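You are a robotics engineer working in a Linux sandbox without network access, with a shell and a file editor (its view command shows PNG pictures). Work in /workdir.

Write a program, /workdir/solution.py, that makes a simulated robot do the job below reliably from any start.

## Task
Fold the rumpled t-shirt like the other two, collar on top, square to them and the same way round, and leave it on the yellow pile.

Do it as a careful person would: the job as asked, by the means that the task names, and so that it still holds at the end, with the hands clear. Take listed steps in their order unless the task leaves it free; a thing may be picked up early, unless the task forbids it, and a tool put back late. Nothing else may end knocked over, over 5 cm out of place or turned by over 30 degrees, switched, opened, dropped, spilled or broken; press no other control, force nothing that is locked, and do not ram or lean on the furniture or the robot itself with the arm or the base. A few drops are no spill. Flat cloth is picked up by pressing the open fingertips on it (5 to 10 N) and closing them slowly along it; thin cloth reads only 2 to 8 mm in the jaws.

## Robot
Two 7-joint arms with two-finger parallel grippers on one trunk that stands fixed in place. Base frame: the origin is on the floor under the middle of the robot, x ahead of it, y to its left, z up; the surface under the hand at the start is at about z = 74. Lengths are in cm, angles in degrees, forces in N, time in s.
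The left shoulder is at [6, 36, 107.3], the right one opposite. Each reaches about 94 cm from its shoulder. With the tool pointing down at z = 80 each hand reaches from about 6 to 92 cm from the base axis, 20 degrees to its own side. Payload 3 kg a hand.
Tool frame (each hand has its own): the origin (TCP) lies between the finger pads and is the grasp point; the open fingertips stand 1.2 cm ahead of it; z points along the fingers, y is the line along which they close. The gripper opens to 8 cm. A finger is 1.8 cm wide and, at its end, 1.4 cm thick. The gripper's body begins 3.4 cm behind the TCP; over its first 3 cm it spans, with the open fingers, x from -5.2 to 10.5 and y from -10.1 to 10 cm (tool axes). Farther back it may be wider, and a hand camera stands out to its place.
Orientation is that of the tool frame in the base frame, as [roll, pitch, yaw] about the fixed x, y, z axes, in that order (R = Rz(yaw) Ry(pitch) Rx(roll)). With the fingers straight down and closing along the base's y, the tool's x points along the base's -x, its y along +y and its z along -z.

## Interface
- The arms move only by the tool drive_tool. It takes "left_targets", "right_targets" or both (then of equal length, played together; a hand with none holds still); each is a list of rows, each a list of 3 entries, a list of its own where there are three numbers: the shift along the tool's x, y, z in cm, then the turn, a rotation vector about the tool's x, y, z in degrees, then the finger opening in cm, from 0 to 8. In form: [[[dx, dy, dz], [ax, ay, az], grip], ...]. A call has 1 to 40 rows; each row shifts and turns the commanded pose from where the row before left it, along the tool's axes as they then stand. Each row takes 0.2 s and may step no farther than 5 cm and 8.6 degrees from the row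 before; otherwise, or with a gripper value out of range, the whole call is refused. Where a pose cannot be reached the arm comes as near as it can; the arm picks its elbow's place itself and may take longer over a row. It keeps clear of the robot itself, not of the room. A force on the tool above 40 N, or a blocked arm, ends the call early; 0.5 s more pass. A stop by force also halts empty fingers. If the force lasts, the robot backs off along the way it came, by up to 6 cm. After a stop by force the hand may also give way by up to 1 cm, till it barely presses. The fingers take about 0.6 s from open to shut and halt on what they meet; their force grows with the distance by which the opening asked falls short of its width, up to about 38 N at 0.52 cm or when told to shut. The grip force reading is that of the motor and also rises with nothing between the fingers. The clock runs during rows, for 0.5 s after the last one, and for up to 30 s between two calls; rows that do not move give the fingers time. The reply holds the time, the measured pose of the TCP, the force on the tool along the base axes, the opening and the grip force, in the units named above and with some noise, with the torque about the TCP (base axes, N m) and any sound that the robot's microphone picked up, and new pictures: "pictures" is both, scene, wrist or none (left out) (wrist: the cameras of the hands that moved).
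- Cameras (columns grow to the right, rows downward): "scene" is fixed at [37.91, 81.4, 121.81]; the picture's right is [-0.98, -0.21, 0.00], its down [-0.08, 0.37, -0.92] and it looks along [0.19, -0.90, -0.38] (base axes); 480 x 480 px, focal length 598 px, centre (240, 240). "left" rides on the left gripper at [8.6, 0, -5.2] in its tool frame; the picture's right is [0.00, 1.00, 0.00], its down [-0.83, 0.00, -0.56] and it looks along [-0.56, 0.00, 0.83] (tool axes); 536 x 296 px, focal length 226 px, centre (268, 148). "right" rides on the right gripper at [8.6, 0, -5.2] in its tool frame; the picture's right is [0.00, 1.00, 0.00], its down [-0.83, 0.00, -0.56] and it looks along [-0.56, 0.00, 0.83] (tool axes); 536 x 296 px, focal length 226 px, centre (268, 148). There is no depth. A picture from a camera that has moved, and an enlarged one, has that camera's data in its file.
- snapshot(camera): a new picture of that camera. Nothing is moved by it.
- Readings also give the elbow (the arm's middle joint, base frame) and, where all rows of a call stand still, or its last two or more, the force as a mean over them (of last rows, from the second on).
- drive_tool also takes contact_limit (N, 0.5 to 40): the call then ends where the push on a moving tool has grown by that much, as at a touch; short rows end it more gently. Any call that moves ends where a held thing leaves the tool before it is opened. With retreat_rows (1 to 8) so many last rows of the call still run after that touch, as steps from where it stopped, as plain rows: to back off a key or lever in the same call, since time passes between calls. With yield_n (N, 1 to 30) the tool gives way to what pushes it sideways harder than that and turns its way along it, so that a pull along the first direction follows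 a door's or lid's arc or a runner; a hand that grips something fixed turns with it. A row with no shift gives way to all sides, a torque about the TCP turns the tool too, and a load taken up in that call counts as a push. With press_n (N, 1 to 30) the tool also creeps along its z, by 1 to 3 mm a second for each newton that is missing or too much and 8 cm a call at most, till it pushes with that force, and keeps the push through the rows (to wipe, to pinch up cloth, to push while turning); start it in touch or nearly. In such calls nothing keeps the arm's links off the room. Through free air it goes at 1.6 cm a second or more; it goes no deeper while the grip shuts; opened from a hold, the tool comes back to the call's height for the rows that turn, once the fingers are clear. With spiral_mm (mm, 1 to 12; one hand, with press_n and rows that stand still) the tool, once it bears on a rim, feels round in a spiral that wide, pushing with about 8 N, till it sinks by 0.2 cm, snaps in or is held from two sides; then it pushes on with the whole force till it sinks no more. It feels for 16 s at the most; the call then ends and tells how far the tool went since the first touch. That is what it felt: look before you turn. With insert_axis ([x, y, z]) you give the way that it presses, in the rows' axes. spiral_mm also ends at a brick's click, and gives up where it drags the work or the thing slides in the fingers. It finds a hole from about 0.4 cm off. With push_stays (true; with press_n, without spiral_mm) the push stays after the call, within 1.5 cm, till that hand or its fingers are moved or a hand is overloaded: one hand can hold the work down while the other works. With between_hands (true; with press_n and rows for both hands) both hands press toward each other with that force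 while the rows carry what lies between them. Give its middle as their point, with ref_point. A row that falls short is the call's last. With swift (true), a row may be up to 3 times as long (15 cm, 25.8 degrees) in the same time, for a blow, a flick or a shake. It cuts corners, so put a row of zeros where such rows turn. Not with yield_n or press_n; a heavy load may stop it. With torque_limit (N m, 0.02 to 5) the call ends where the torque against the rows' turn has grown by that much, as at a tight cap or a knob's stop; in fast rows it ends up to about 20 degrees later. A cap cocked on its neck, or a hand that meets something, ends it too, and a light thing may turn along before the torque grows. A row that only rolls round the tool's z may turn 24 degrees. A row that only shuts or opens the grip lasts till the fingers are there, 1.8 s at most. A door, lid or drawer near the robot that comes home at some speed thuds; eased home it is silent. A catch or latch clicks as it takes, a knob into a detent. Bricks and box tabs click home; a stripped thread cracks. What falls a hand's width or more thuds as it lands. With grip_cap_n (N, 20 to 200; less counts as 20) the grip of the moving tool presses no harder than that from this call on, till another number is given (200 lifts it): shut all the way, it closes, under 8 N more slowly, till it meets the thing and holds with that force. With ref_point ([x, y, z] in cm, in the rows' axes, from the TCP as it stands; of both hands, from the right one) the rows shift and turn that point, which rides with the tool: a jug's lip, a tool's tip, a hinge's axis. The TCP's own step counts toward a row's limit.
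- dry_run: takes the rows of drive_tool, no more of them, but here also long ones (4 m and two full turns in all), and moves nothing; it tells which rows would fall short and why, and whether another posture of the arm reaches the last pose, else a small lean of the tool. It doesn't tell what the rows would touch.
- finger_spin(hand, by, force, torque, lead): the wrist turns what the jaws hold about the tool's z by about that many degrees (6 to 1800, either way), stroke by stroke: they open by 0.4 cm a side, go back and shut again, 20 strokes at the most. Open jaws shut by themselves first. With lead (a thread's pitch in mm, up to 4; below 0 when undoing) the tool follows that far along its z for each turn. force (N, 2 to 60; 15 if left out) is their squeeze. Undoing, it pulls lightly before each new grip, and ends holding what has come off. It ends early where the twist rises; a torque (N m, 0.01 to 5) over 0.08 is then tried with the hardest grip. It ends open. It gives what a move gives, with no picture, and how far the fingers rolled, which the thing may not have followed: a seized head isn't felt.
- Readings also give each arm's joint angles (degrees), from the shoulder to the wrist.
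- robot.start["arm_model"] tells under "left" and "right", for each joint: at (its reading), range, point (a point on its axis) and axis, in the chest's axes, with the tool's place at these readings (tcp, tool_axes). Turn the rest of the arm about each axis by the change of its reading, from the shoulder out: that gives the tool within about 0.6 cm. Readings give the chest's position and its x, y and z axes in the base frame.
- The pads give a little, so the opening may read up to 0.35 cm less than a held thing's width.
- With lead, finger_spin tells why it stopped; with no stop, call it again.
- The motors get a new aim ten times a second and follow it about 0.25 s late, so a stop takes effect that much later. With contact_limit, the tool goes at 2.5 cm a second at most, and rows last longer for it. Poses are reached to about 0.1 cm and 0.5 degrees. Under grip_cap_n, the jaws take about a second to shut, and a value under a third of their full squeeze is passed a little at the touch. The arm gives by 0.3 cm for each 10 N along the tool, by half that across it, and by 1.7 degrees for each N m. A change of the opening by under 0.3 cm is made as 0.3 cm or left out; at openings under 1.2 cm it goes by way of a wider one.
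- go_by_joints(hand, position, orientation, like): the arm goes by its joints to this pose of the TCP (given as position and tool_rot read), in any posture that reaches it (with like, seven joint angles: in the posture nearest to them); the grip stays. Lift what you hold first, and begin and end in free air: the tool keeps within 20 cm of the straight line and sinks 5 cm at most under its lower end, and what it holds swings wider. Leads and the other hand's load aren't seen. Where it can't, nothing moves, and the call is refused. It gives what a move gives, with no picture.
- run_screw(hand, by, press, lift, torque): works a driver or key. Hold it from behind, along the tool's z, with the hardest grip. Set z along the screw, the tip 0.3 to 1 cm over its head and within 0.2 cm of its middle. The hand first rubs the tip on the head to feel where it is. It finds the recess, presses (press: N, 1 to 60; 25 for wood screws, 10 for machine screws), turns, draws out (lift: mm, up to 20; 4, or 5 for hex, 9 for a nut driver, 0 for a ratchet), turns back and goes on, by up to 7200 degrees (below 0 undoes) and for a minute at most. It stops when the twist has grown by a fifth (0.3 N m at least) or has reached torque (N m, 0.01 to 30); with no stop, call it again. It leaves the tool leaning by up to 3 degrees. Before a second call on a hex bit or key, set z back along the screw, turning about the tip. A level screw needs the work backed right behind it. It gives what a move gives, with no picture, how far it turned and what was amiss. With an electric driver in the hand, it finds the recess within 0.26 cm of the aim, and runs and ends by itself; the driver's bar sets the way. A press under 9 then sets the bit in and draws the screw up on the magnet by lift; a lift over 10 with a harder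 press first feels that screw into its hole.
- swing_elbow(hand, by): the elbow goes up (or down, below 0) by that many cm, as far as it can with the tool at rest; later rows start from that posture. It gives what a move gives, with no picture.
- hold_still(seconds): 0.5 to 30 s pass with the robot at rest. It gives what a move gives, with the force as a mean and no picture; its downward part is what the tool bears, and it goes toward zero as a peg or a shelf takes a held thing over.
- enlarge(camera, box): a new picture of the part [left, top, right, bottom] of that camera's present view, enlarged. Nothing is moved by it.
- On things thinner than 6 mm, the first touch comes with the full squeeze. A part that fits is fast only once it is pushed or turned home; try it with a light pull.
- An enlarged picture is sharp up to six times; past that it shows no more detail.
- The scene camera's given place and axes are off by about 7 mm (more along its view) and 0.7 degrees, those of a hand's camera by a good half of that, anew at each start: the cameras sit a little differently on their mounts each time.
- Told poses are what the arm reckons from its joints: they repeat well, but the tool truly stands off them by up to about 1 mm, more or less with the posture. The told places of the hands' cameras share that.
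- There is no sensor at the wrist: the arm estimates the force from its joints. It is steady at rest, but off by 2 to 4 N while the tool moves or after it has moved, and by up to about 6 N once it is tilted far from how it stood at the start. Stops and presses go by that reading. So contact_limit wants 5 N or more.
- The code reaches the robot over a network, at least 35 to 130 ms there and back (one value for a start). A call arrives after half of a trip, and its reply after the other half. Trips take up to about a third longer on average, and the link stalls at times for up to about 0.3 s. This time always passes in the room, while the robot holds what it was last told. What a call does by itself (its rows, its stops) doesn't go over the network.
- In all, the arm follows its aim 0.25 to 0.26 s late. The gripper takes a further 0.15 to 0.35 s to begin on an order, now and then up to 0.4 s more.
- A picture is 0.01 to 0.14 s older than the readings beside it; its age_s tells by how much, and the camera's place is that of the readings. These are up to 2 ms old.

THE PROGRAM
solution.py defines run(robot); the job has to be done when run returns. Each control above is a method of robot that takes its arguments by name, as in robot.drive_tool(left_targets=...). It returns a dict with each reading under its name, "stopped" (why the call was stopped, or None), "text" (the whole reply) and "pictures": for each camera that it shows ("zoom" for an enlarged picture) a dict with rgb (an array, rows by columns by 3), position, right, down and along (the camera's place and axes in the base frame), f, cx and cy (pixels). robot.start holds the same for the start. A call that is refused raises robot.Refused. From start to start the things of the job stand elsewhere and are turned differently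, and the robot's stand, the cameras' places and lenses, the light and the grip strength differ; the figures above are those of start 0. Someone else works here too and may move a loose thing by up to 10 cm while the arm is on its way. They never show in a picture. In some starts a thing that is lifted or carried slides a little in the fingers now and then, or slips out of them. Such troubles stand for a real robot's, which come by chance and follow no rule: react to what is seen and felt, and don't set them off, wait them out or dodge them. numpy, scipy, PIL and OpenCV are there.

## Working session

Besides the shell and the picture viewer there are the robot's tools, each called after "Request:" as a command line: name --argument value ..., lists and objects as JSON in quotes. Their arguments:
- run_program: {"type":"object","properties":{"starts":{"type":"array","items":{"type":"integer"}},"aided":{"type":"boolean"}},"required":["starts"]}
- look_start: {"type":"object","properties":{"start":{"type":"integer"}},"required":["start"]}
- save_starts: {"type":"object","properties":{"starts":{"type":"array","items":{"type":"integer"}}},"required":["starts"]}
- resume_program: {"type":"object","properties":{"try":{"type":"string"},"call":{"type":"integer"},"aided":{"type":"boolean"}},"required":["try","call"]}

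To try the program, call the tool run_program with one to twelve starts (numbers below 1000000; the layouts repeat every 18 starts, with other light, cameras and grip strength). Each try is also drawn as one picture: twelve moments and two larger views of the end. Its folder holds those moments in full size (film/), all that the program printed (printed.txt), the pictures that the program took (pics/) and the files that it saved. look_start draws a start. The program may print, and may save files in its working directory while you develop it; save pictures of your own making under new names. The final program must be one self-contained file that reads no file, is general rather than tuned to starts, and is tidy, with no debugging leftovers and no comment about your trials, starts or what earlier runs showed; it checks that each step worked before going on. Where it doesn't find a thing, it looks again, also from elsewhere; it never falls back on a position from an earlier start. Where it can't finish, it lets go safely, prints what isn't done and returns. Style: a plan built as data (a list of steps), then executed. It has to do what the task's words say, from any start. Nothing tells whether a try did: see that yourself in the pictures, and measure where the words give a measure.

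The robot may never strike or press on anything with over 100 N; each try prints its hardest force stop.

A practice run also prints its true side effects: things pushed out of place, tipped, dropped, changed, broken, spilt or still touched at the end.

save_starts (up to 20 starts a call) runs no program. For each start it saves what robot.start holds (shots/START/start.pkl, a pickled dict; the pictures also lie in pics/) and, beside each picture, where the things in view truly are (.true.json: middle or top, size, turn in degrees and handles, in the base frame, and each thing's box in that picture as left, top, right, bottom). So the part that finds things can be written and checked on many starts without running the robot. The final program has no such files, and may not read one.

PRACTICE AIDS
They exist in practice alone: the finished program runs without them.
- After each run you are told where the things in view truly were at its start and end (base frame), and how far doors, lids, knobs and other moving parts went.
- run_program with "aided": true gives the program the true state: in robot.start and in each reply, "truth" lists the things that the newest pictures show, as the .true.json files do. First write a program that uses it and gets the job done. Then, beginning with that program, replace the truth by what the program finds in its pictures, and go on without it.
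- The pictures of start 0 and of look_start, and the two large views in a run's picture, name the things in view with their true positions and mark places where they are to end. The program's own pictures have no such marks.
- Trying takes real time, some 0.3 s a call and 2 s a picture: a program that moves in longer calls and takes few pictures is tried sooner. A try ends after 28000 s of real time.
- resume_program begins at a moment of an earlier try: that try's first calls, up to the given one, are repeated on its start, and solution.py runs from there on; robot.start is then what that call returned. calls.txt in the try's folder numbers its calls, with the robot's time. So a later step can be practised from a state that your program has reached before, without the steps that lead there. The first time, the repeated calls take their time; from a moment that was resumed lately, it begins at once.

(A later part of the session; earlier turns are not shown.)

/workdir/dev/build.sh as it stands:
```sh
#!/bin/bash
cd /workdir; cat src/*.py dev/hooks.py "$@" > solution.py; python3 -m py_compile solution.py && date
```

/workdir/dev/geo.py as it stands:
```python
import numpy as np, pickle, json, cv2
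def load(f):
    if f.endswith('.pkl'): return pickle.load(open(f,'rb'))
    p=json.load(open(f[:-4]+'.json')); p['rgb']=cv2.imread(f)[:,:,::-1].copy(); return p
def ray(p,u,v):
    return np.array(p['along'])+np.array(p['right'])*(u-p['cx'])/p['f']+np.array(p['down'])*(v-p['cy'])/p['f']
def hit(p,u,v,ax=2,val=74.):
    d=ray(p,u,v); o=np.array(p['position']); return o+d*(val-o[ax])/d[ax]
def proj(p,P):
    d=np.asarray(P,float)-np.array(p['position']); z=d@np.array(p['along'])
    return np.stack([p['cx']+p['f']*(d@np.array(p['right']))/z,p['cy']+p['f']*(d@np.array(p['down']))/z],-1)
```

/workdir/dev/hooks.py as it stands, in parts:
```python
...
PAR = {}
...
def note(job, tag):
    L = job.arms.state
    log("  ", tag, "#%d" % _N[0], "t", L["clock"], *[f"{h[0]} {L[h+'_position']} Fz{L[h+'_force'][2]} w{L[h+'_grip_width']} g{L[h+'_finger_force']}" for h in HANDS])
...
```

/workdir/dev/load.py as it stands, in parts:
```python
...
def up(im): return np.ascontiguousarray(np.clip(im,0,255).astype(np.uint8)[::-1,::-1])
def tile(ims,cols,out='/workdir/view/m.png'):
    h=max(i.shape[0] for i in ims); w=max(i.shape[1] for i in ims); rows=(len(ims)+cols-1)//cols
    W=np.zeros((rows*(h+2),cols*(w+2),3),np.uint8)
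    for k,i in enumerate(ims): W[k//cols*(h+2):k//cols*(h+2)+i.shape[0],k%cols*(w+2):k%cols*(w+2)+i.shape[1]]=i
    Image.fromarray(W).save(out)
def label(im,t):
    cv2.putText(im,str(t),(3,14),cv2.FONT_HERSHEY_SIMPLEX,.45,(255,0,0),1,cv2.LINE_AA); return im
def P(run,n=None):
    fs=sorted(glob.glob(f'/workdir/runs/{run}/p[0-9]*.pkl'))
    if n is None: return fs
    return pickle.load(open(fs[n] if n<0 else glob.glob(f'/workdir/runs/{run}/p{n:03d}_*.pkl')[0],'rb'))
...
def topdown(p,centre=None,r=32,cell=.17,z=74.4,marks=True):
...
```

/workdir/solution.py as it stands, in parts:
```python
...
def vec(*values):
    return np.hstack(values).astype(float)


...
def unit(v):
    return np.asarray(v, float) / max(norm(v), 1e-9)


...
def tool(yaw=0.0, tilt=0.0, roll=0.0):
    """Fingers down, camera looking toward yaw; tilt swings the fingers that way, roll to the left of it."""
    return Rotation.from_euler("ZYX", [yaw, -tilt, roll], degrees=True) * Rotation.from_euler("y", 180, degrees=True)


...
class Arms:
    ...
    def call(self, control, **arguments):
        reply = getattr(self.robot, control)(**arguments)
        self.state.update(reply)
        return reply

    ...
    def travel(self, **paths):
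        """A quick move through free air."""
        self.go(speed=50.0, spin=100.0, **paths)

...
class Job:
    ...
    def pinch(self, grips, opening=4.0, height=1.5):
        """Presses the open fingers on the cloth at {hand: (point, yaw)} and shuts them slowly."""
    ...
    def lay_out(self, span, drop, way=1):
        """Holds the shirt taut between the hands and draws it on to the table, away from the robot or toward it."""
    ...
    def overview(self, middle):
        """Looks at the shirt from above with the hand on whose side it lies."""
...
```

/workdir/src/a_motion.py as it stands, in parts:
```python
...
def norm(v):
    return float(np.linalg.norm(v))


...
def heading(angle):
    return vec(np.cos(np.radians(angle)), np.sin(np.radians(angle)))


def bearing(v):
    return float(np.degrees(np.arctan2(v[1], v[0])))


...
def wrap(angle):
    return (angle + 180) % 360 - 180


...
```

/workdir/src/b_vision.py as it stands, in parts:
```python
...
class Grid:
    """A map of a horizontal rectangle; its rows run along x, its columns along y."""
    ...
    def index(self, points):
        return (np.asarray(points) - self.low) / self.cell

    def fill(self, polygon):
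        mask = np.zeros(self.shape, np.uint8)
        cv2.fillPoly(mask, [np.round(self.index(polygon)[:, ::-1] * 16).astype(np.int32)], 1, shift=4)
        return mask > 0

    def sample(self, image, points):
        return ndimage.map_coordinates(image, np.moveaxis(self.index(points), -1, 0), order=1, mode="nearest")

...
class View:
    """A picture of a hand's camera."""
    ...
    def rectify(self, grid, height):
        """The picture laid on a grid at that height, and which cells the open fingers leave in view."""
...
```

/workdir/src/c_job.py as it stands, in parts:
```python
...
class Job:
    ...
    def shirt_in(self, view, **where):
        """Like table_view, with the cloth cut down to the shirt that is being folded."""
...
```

View /workdir/view/m.png

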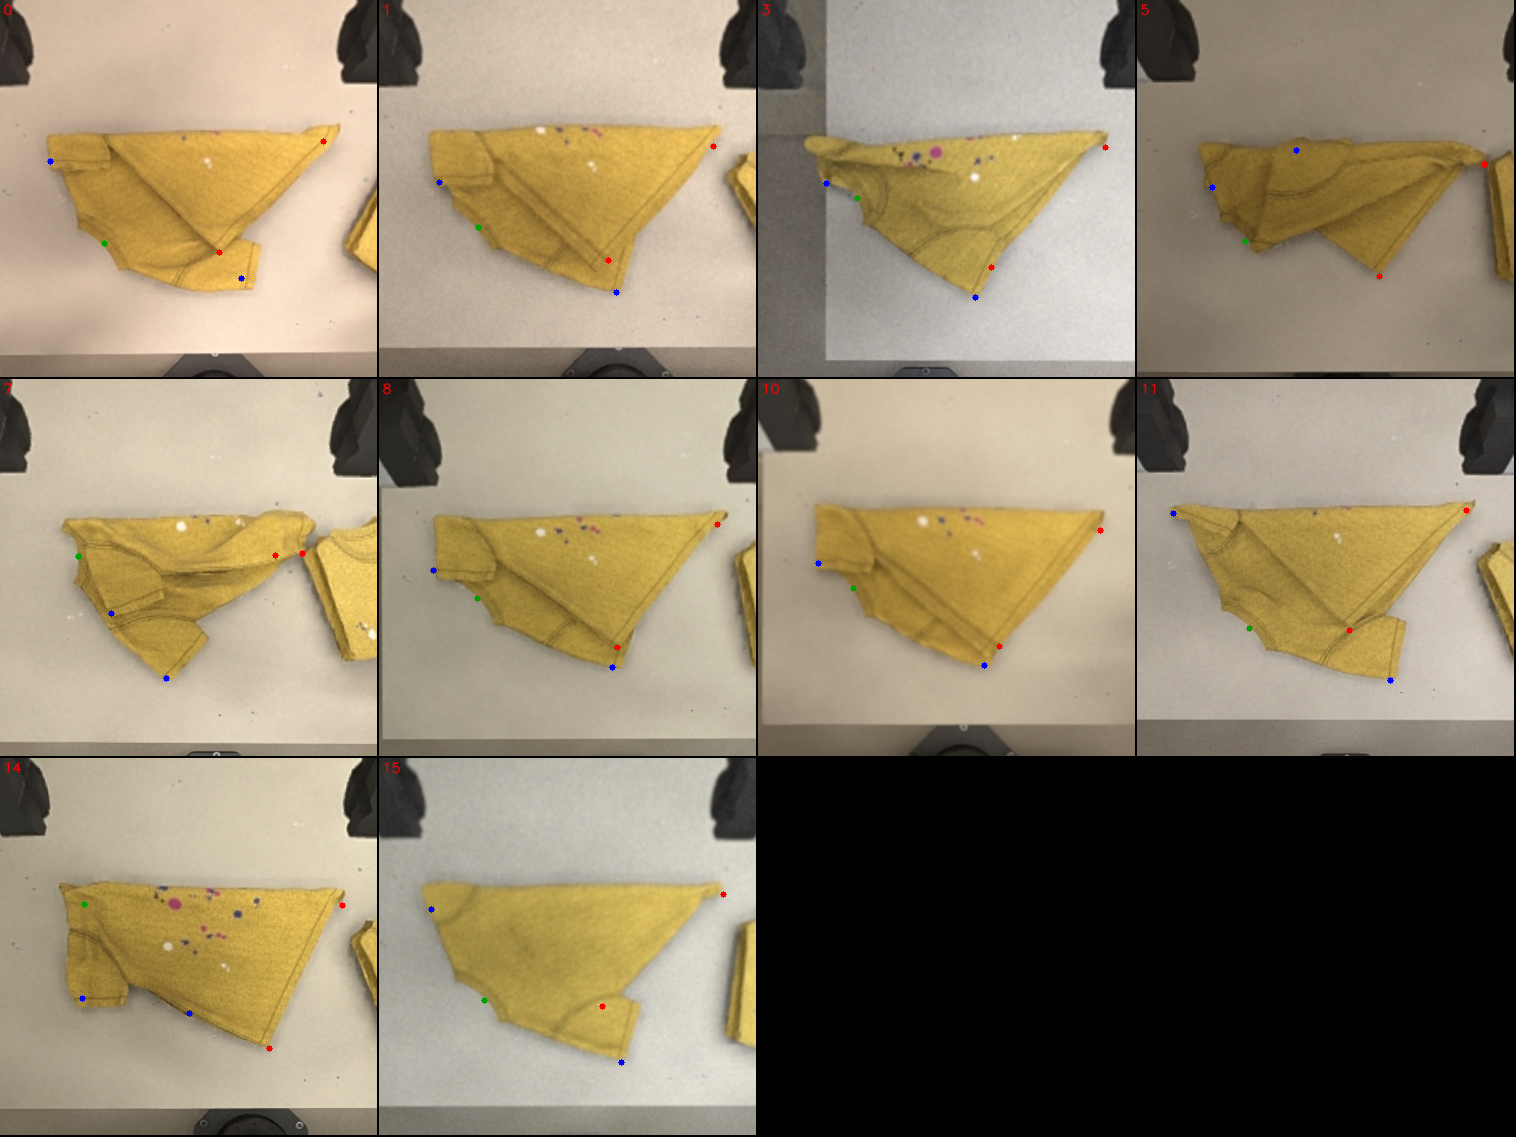

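```bash
cd /workdir
cat > dev/e3.py <<'E'
def resume(robot, run):
    job = Job(robot); job.__dict__.update(pickle.load(open(f'/workdir/runs/{run}/job.pkl','rb')))
    return job
def run(robot):
    PAR.update(close=4, press=0.2, inset=2.5, open=4.0)
    Z=[0,0,0]
    if robot.start['clock'] < 20:
        job = Job(robot); a=job.arms; note(job,'begin')
        a.call('drive_tool',left_targets=[[Z,Z,0]]); note(job,'pure row')
        a.call('hold_still',seconds=1); note(job,'still')
        a.call('drive_tool',left_targets=[[Z,Z,0]],grip_cap_n=200); note(job,'cap200')
        a.call('drive_tool',left_targets=[[Z,Z,0]],grip_cap_n=30); note(job,'cap30')
        a.call('drive_tool',left_targets=[[Z,Z,0.1],[Z,Z,0]],grip_cap_n=200); note(job,'0.1,0')
        a.call('drive_tool',left_targets=[[Z,Z,0.35],[Z,Z,0]],grip_cap_n=200); note(job,'0.35,0')
        print(open('log.txt').read())
        return
    job = Job(robot); a=job.arms
    job.near,job.right,job.left=30,-86,44.6; job.pile=(vec(51.6,-29),vec(18.2,21.9),unit(vec(-.86,.5))); job.free=(-15,44.6)
    a.travel(left=(vec(60,33,100),tool(-90)),right=(vec(42,-5,95),tool(45)))
    job.pinch({'left':(vec(65,30.5),-130),'right':(vec(42.5,0.5),45)})
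    job.lay_out(35,38)
    job.overview(vec(52,10)); note(job,'end')
    print(open('log.txt').read()[-1500:])
E
dev/build.sh dev/e3.py
```

```text
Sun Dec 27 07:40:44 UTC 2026
```

Request:
resume_program --try "007_start15" --call 9

```text
start 15: the program ran to its end; ended at 28 s after 6 calls; force stops 0; side effects: smock is still touched; picture: runs/008_start15/film.png
truly, at the start (base frame, cm): yellow pile top [66.1, -33.2, 78.0], turned -99.0 degrees; yellow t-shirt middle [81.4, 20.5, 76.2], its own corners (two of the hem, then the upper outer ends) [[86.7, 22.1, 74.3], [80.9, 20.0, 74.2], [78.9, 27.1, 74.1], [84.2, 8.5, 74.1]], the middle of its top edge [76.3, 17.6, 74.2], 22% lying open; yellow pile middle [65.5, -33.6, 77.1], turned -98.0 degrees; folded yellow t-shirt middle [66.5, -34.0, 75.0], turned -100.0 degrees
truly, at the end (base frame, cm): yellow pile top [66.1, -33.2, 78.0], turned -99.0 degrees; yellow t-shirt middle [81.2, 20.4, 76.1], its own corners (two of the hem, then the upper outer ends) [[86.9, 22.1, 74.3], [81.1, 19.7, 74.2], [78.8, 27.0, 74.1], [84.1, 8.4, 74.1]], the middle of its top edge [76.6, 17.2, 74.2], 22% lying open; yellow pile middle [65.5, -33.6, 77.1], turned -98.0 degrees; folded yellow t-shirt middle [66.5, -34.0, 75.0], turned -100.0 degrees
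   begin #0 t 11.80 l [75.2, 20.98, 79.28] Fz1.0 w0.34 g5.5 r [41.76, -37.92, 106.04] Fz-0.9 w7.99 g0.1
   pure row #1 t 12.60 l [75.21, 20.98, 79.29] Fz1.0 w0.34 g5.7 r [41.76, -37.92, 106.04] Fz-0.9 w7.99 g0.1
   still #2 t 14.20 l [75.21, 20.98, 79.29] Fz1.0 w0.34 g6.4 r [41.76, -37.92, 106.03] Fz-0.9 w7.99 g0.1
   cap200 #3 t 15.00 l [75.21, 20.98, 79.28] Fz1.0 w0.34 g5.3 r [41.76, -37.92, 106.03] Fz-0.8 w7.99 g0.1
   cap30 #4 t 15.80 l [75.21, 20.98, 79.28] Fz0.9 w0.34 g5.2 r [41.76, -37.92, 106.03] Fz-0.9 w7.99 g0.1
   0.1,0 #5 t 26.50 l [75.21, 20.98, 79.29] Fz1.0 w0.34 g5.5 r [41.76, -37.92, 106.03] Fz-0.9 w7.99 g0.1
   0.35,0 #6 t 27.70 l [75.21, 20.98, 79.28] Fz1.0 w0.27 g30.0 r [41.76, -37.92, 106.03] Fz-0.8 w7.99 g0.0
```

Request:
resume_program --try "007_start0" --call 41 --aided true

```text
start 0: the program ran to its end; ended at 77 s after 18 calls; force stops 0; side effects: none; picture: runs/009_start0/film.png
truly, at the start (base frame, cm): yellow pile top [52.2, -29.4, 78.0], turned -122.0 degrees; yellow t-shirt middle [70.3, 33.3, 76.2], its own corners (two of the hem, then the upper outer ends) [[75.0, 36.3, 74.3], [69.9, 32.7, 74.2], [66.2, 39.0, 74.1], [76.2, 22.5, 74.2]], the middle of its top edge [66.2, 29.2, 74.2], 22% lying open; yellow pile middle [51.5, -29.6, 77.1], turned -121.0 degrees; folded yellow t-shirt middle [52.4, -29.3, 75.0], turned -123.0 degrees
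truly, at the end (base frame, cm): yellow pile top [52.2, -29.4, 78.0], turned -122.0 degrees; yellow t-shirt middle [63.4, 5.4, 74.9], its own corners (two of the hem, then the upper outer ends) [[43.6, 20.7, 74.2], [44.2, -11.1, 74.1], [73.7, -13.7, 75.1], [76.1, 21.8, 77.4]], the middle of its top edge [64.6, 8.2, 75.4], 66% lying open; yellow pile middle [51.5, -29.6, 77.1], turned -121.0 degrees; folded yellow t-shirt middle [52.4, -29.3, 75.0], turned -123.0 degrees
 g0.0
   shut #5 t 61.20 l [65.0, 30.57, 75.71] Fz4.9 w0.37 g38.1 r [42.52, 0.41, 75.47] Fz5.5 w0.43 g38.0
   hold #6 t 62.00 l [64.89, 30.6, 78.41] Fz-0.2 w0.37 g38.3 r [42.43, 0.31, 78.23] Fz-0.5 w0.43 g37.8
   hold #7 t 65.80 l [39.98, 21.98, 117.02] Fz-0.3 w0.34 g37.6 r [40.18, -13.02, 117.0] Fz0.0 w0.43 g38.3
   TRUE #8 [[41.8, 19.0, 84.3], [40.6, -10.7, 84.8], [40.2, -13.4, 115.8], [39.2, 22.9, 114.6]] neck [35.6, 7.6, 106.3] open 0.21 top 117.40
   TRUE #9 [[39.6, 18.7, 84.4], [39.0, -10.7, 84.8], [40.2, -13.4, 115.8], [39.1, 22.9, 114.6]] neck [35.9, 7.6, 106.2] open 0.19 top 117.40
   TRUE #10 [[38.9, 18.7, 84.6], [38.1, -10.5, 84.9], [40.2, -13.4, 115.8], [39.2, 22.9, 114.6]] neck [36.0, 7.6, 106.2] open 0.19 top 117.40
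   hold #11 t 70.50 l [73.92, 22.02, 76.47] Fz0.8 w0.34 g38.2 r [73.88, -12.91, 76.52] Fz-0.1 w0.43 g37.9
   TRUE #12 [[43.7, 20.7, 74.2], [44.2, -11.1, 74.2], [73.8, -13.3, 75.3], [72.9, 23.0, 74.3]] neck [64.8, 8.2, 76.1] open 0.64 top 78.20
   TRUE #13 [[43.7, 20.7, 74.2], [44.2, -11.1, 74.2], [73.8, -13.3, 75.3], [72.9, 23.0, 74.3]] neck [64.8, 8.2, 76.1] open 0.64 top 78.20
   TRUE #14 [[43.7, 20.7, 74.2], [44.2, -11.1, 74.2], [73.8, -13.3, 75.3], [72.9, 23.0, 74.3]] neck [64.8, 8.2, 76.1] open 0.64 top 78.20
   TRUE #18 [[43.6, 20.7, 74.2], [44.2, -11.1, 74.1], [73.7, -13.7, 75.1], [76.1, 21.8, 77.4]] neck [64.6, 8.2, 75.4] open 0.66 top 78.20
   end #18 t 76.80 l [44.03, 10.15, 121.18] Fz0.1 w8.0 g0.1 r [41.98, -32.93, 106.14] Fz0.1 w8.0 g0.1
```

```bash
ls /workdir/runs | tail -3
```

```text
007_start8
008_start15
009_start0
```

```bash
cd /workdir
python3 - <<'E'
exec(open('/workdir/dev/load.py').read())
r='009_start0'
ims=[topdown(P(r,-1),cell=.12)]+[cv2.resize(P(r,n)['rgb'],None,fx=1,fy=1) for n in (10,14,8,12,13)]
tile(ims,3)
E
```

```text
(no output)
```

View /workdir/view/m.png

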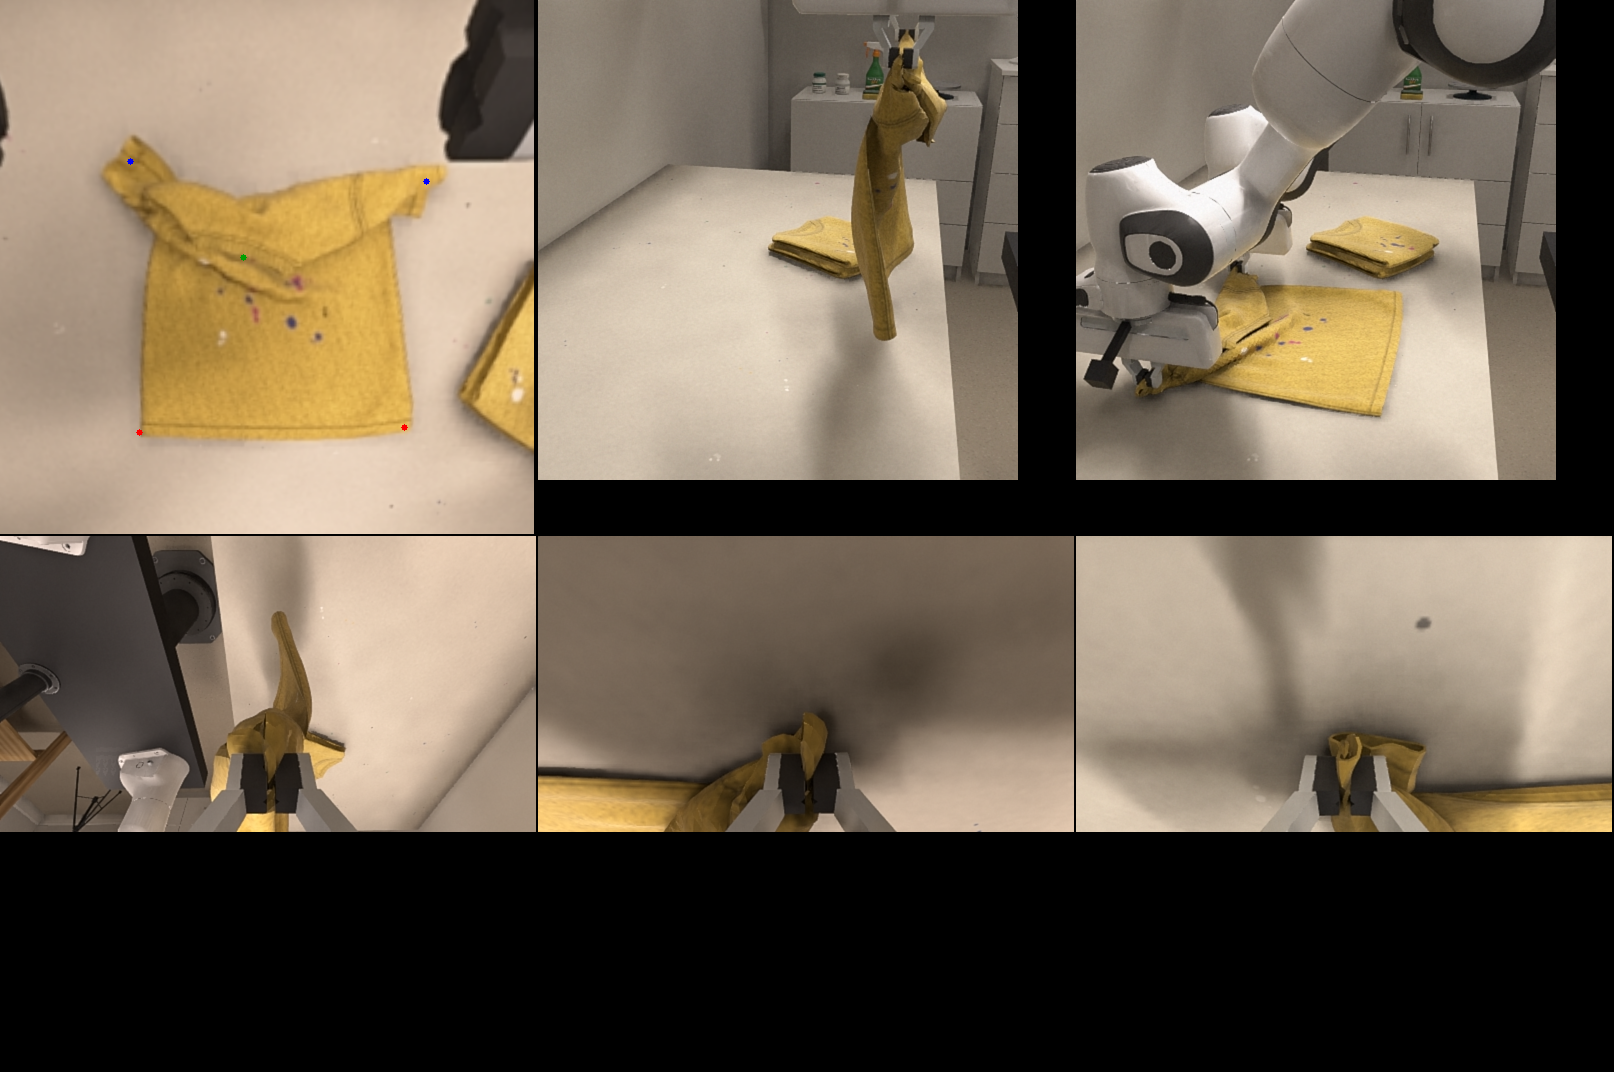

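```bash
cd /workdir
cat > src/b_wshape.py <<'E'

# ---------------------------------------------------------------- the shape of a t-shirt

# Half of the flat outline: (distance from the hem, distance from the middle line).
HEM, ARMPIT, CUFF_LOW, CUFF_HIGH, SHOULDER, NECK, NAPE = HALF = np.array(
    [[0, 16.1], [28.2, 15.0], [23.6, 20.0], [31.2, 25.4], [38.8, 14.6], [42.3, 5.3], [41.2, 0]])
MIRROR = vec(1, -1)
PATTERN = np.vstack([HALF, HALF[-2::-1] * MIRROR])
PATTERN_GRID = Grid((-20, -45), (65, 45), 0.25)
PATTERN_DEPTH = PATTERN_GRID.depth(PATTERN_GRID.fill(PATTERN))


def densely(polygon, step=1.0):
    """Points along a closed polygon."""
    ends = np.roll(polygon, -1, 0)
    return np.vstack([np.linspace(a, b, int(np.ceil(norm(b - a) / step)), endpoint=False) for a, b in zip(polygon, ends)])


class Frame:
    """Plane coordinates: along a direction, and to the left of it."""

    def __init__(self, origin, angle):
        self.origin, self.angle = vec(origin), angle
        self.axes = np.array([heading(angle), heading(angle + 90)])

    def world(self, points):
        return self.origin + np.asarray(points, float) @ self.axes

    def local(self, points):
        return (np.asarray(points, float) - self.origin) @ self.axes.T


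class FoldedOnce:
    """The pattern folded along one line, fitted to an outline that has a straight side."""

    def __init__(self, grid, mask):
        outline, depth = grid.outline(mask)[::4], grid.depth(mask)
        hull = cv2.approxPolyDP(cv2.convexHull(np.float32(outline)), 1.0, True)[:, 0]
        a, b = max(zip(hull, np.roll(hull, -1, 0)), key=lambda edge: norm(edge[1] - edge[0]))
        edge = Frame(a, bearing(b - a))
        if edge.local(outline)[:, 1].mean() < 0:
            edge = Frame(b, bearing(a - b))
        rim = densely(PATTERN)

        def misfit(values):
            self.edge, self.crease = Frame(values[:2], values[2]), Frame(heading(values[3] + 90) * values[4], values[3])
            inside = np.minimum(self.layers(outline).max(0), self.edge.local(outline)[:, 1])
            return np.r_[inside, np.minimum(grid.sample(depth, self.world(rim)), 0)]

        fits = [optimize.least_squares(misfit, guess, loss="soft_l1", f_scale=0.5, diff_step=None, max_nfev=25,
                                       x_scale=[1, 1, 2, 2, 1]) for guess in self.guesses(grid, mask, edge)]
        self.error = float(np.abs(misfit(min(fits, key=lambda fit: fit.cost).x)[:len(outline)]).mean())

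    @staticmethod
    def guesses(grid, mask, edge):
        """The creases whose folded shapes overlap best with the mask."""
        cells = Grid((-60, 0), (60, 50), 1.5)
        inner = PATTERN_GRID.xy[::4, ::4][PATTERN_DEPTH[::4, ::4] > 0]
        middle = edge.local(grid.xy[mask])[:, 0].mean()
        seen = grid.sample(np.pad(mask[1:-1, 1:-1], 1).astype(float), edge.world(cells.xy + vec(middle, 0) + 0.75)) > 0.5
        found = []
        for angle in range(0, 360, 4):
            turned = Frame((0, 0), angle).local(inner)
            for offset in np.arange(*np.percentile(turned[:, 1], [4, 52]), 1.5):
                along, out = turned[:, 0], np.abs(turned[:, 1] - offset)
                shape = np.zeros(cells.shape, bool)
                shape[tuple(cells.index(np.c_[along, out]).astype(int).T)] = True
                shift = int(round(np.nonzero(shape)[0].mean() - np.nonzero(seen)[0].mean()))
                shape = np.roll(shape, -shift, 0)
                origin = edge.world((middle - shift * cells.cell, 0))
                found.append(((shape & seen).sum() / (shape | seen).sum(), vec(origin, edge.angle, angle, offset)))
        chosen = []
        for _, guess in sorted(found, key=lambda f: -f[0]):
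            if len(chosen) < 4 and all(abs(wrap(guess[3] - other[3])) > 15 for other in chosen):
                chosen.append(guess)
        return chosen

    def world(self, points):
        local = self.crease.local(points)
        return self.edge.world(np.stack([local[..., 0], np.abs(local[..., 1])], -1))

    def layers(self, points):
        """How deep points of the table lie within each of the two flaps."""
        local = self.edge.local(points)
        return np.array([PATTERN_GRID.sample(PATTERN_DEPTH, self.crease.world(local * flip)) for flip in (1, MIRROR)])

E
python3 - <<'E'
exec(open('/workdir/dev/load.py').read())
import time
def mkjob(run):
    j=Job.__new__(Job); j.__dict__.update(pickle.load(open(f'/workdir/runs/{run}/job.pkl','rb'))); return j
ims=[]
for s in (0,1,3,5,7,8,10,11,14,15):
    r=f'007_start{s}'; j=mkjob(r); p=P(r,-1); g,rgb,m,seen=j.shirt_in(View(p))
    t=time.time(); f=FoldedOnce(g,m); print(s,round(f.error,2),round(time.time()-t,1),m.sum()*.04)
    c=g.xy[m].mean(0); G=Grid(c-32,c+32,.17); im=np.clip(View(p).rectify(G,74.4)[0],0,255).astype(np.uint8)
    for q in G.index(f.world(densely(PATTERN,.3))): cv2.circle(im,(int(q[1]),int(q[0])),0,(0,0,255))
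    ims.append(label(up(im),f'{s} {f.error:.2f}'))
tile(ims,4)
E
cat >> dev/load.py <<'E'
def mkjob(run):
    j=Job.__new__(Job); j.__dict__.update(pickle.load(open(f'/workdir/runs/{run}/job.pkl','rb'))); return j
def canvas(p,c,r=32,cell=.17,z=74.4):
    G=Grid(c-r,c+r,cell); return G,np.clip(View(p).rectify(G,z)[0],0,255).astype(np.uint8)
def dots(im,G,pts,col=(0,0,255),r=0):
    for q in G.index(np.array(pts).reshape(-1,2)): cv2.circle(im,(int(round(q[1])),int(round(q[0]))),r,col,-1)
E
```

```text
0 0.39 0.5 885.5600000000001
1 2.62 0.5 884.08
3 1.26 0.5 731.88
5 1.3 0.5 687.76
7 1.43 0.5 679.4
8 0.56 0.4 800.28
10 0.37 0.6 866.6800000000001
11 0.44 0.5 914.76
14 0.37 0.3 907.2
15 0.28 0.4 912.32
```

View /workdir/view/m.png

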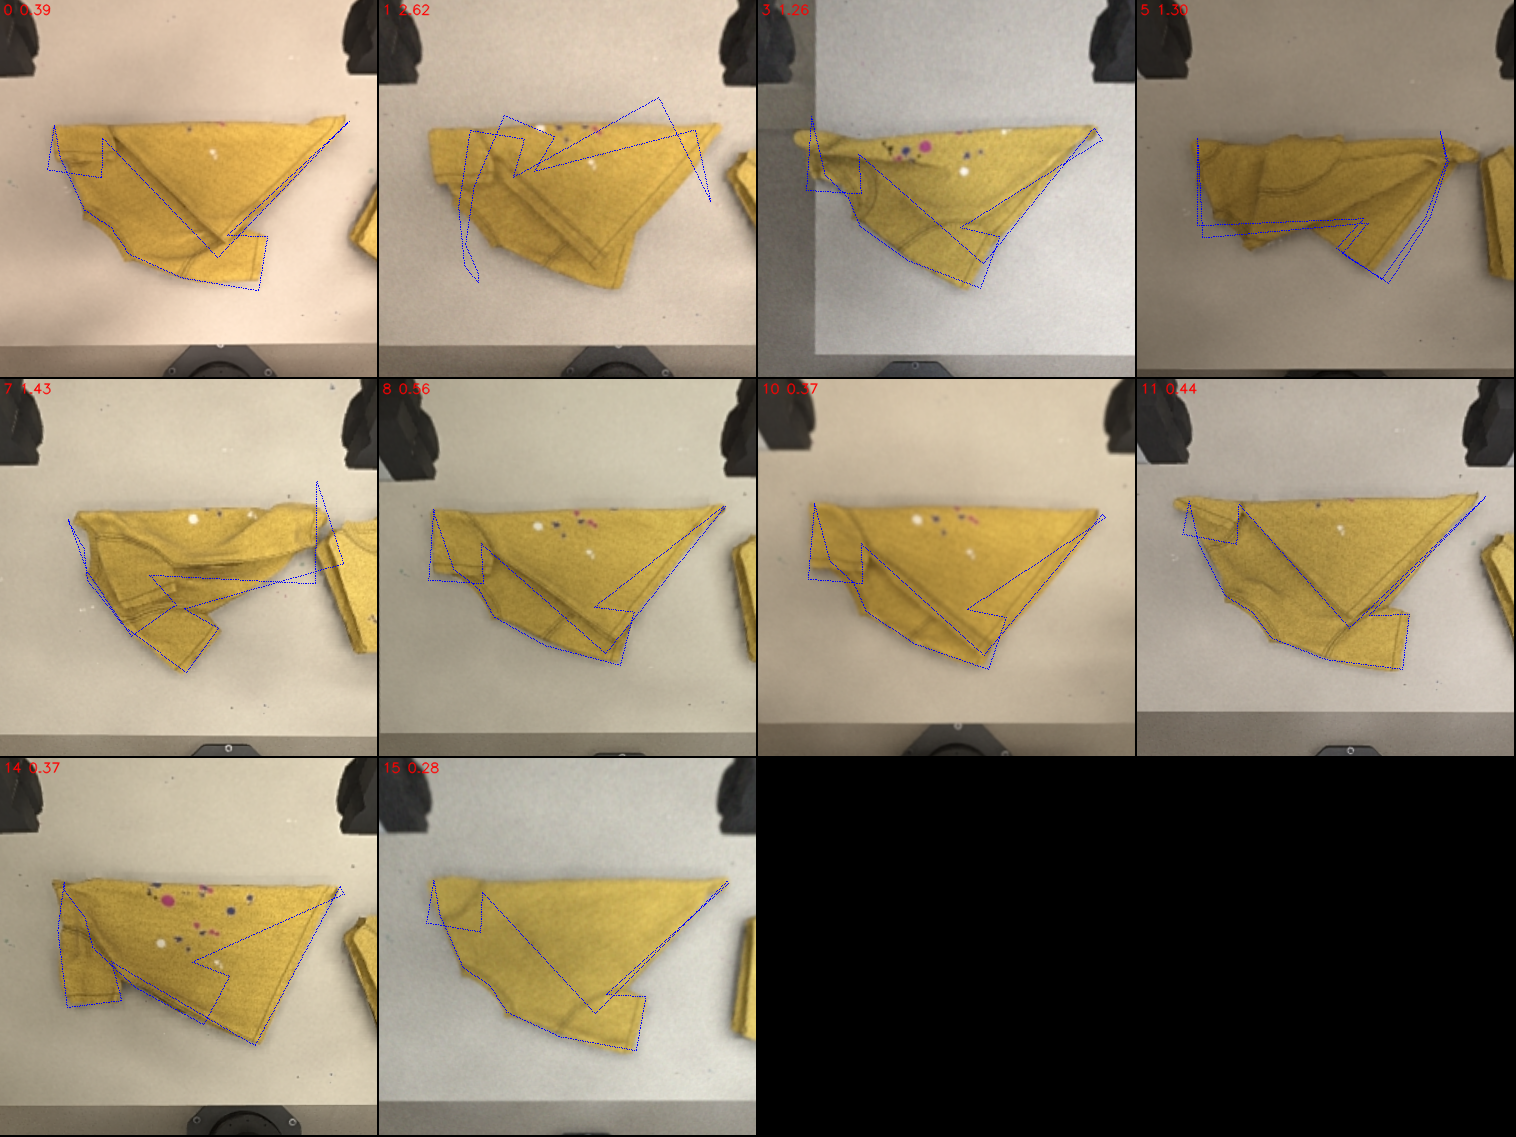

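```bash
cd /workdir && cat src/a_motion.py && cat dev/build.sh
```

```text
"""Fold a rumpled t-shirt and lay it on the pile of folded ones.  Lengths in cm, angles in degrees."""
import cv2
import numpy as np
from scipy import ndimage, optimize
from scipy.spatial.transform import Rotation

HANDS = ("left", "right")
SIDE = {"left": 1, "right": -1}
OTHER = {"left": "right", "right": "left"}
TABLE = 74.0        # height of the table top
FINGERTIP = 1.22    # from the grasp point to the ends of the fingers
OPEN = 8.0
HELD = 0.08         # jaws that read more than this have cloth between them
ARM_LENGTH = 71.0   # shoulder to wrist, with the elbow still a little bent


class Setback(Exception):
    """A step did not work out."""


# ---------------------------------------------------------------- geometry

def vec(*values):
    return np.hstack(values).astype(float)


def norm(v):
    return float(np.linalg.norm(v))


def unit(v):
    return np.asarray(v, float) / max(norm(v), 1e-9)


def heading(angle):
    return vec(np.cos(np.radians(angle)), np.sin(np.radians(angle)))


def bearing(v):
    return float(np.degrees(np.arctan2(v[1], v[0])))


def across(v):
    return vec(-v[1], v[0])


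def wrap(angle):
    return (angle + 180) % 360 - 180


def tool(yaw=0.0, tilt=0.0, roll=0.0):
    """Fingers down, camera looking toward yaw; tilt swings the fingers that way, roll to the left of it."""
    return Rotation.from_euler("ZYX", [yaw, -tilt, roll], degrees=True) * Rotation.from_euler("y", 180, degrees=True)


def shoulder(hand):
    return vec(6, 36 * SIDE[hand], 107.3)


def stretch(hand, position, rotation):
    """Distance from the shoulder to the wrist at a pose of the tool."""
    axis = rotation.apply([0, 0, 1])
    arm = position - 20.7 * axis - shoulder(hand)
    along = arm @ axis
    return float(np.hypot(along, norm(arm - along * axis) - 8.8))


def wrist_yaw(hand, point, yaw, period=360, prefer=None):
    """Of the yaws that differ by a period, the one that suits the wrist at that point."""
    middle = bearing(point[:2] - shoulder(hand)[:2]) - 45 * SIDE[hand]
    options = [yaw + k * period for k in range(-4, 5)]
    options = [y for y in options if abs(y - middle) < 150] or [min(options, key=lambda y: abs(y - middle))]
    return min(options, key=lambda y: abs(y - (middle if prefer is None else prefer)))


def reaching(hand, position, rotation):
    """The rotation, leant away from the shoulder as far as it takes to reach the position."""
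    axis = vec(-across(unit(position[:2] - shoulder(hand)[:2])), 0)
    for lean in range(0, 62, 2):
        leant = Rotation.from_rotvec(axis * lean, degrees=True) * rotation
        if stretch(hand, position, leant) <= ARM_LENGTH:
            break
    return leant


# ---------------------------------------------------------------- arms

class Arms:
    """Moves the hands through way points (position, rotation, opening); None keeps a value."""

    def __init__(self, robot):
        self.robot = robot
        self.state = dict(robot.start)
        self.opening = {h: 0.0 if self.width(h) < 1.5 else min(OPEN, round(self.width(h), 1)) for h in HANDS}

    def position(self, hand):
        return vec(self.state[hand + "_position"])

    def rotation(self, hand):
        return Rotation.from_euler("xyz", self.state[hand + "_tool_rot"], degrees=True)

    def yaw(self, hand):
        raw = bearing(self.rotation(hand).apply([0, 1, 0])) - 90
        middle = bearing(self.position(hand)[:2] - shoulder(hand)[:2]) - 45 * SIDE[hand]
        return middle + wrap(raw - middle)

    def width(self, hand):
        return self.state[hand + "_grip_width"]

    def holds(self, hand):
        return HELD < self.width(hand) < 3.0

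    def call(self, control, **arguments):
        reply = getattr(self.robot, control)(**arguments)
        self.state.update(reply)
        return reply

    def move(self, speed=24.0, spin=42.0, options=None, **paths):
        """Plays paths of equally many way points together; returns why the move stopped, if it did."""
        paths = {h: p if isinstance(p, list) else [p] for h, p in paths.items()}
        now = {h: (self.position(h), self.rotation(h), self.opening[h]) for h in paths}
        rows = {h: [] for h in paths}
        for points in zip(*paths.values()):
            goal = {}
            for h, point in zip(paths, points):
                point = tuple(point) + (None,) * (3 - len(point))
                goal[h] = tuple(old if new is None else new for old, new in zip(now[h], point))
            turn = {h: (now[h][1].inv() * goal[h][1]).as_rotvec(degrees=True) for h in paths}
            seconds = max(max(norm(goal[h][0] - now[h][0]) / speed, norm(turn[h]) / spin) for h in paths)
            count = max(1, int(np.ceil(seconds / 0.2 - 1e-6)))
            for h in paths:
                for i in range(count):
                    frame = now[h][1] * Rotation.from_rotvec(turn[h] * i / count, degrees=True)
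                    shift = frame.inv().apply(goal[h][0] - now[h][0]) / count
                    rows[h].append([shift.tolist(), (turn[h] / count).tolist(), float(goal[h][2])])
            now = goal
        options = dict(options or {})
        if speed > 24.9 or spin > 42.9:
            options["swift"] = True
        for h in paths:
            self.opening[h] = now[h][2]
        for first in range(0, len(next(iter(rows.values()))), 40):
            reply = self.call("drive_tool", **{h + "_targets": rows[h][first:first + 40] for h in rows}, **options)
            if reply["stopped"]:
                return reply["stopped"]
        if "press_n" not in options and any(norm(self.position(h) - now[h][0]) > 2.0 for h in paths):
            return "out of reach"
        return None

    def go(self, **arguments):
        """A move that has to arrive."""
        stopped = self.move(**arguments)
        if stopped:
            raise Setback("a move did not arrive: " + stopped)

    def travel(self, **paths):
        """A quick move through free air."""
        self.go(speed=50.0, spin=100.0, **paths)

    def look(self, hand, box=None):
        if box is None:
            return View(self.call("snapshot", camera=hand)["pictures"][hand])
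        return View(self.call("enlarge", camera=hand, box=box)["pictures"]["zoom"])

#!/bin/bash
cd /workdir; cat src/*.py dev/hooks.py "$@" > solution.py; python3 -m py_compile solution.py && date
```

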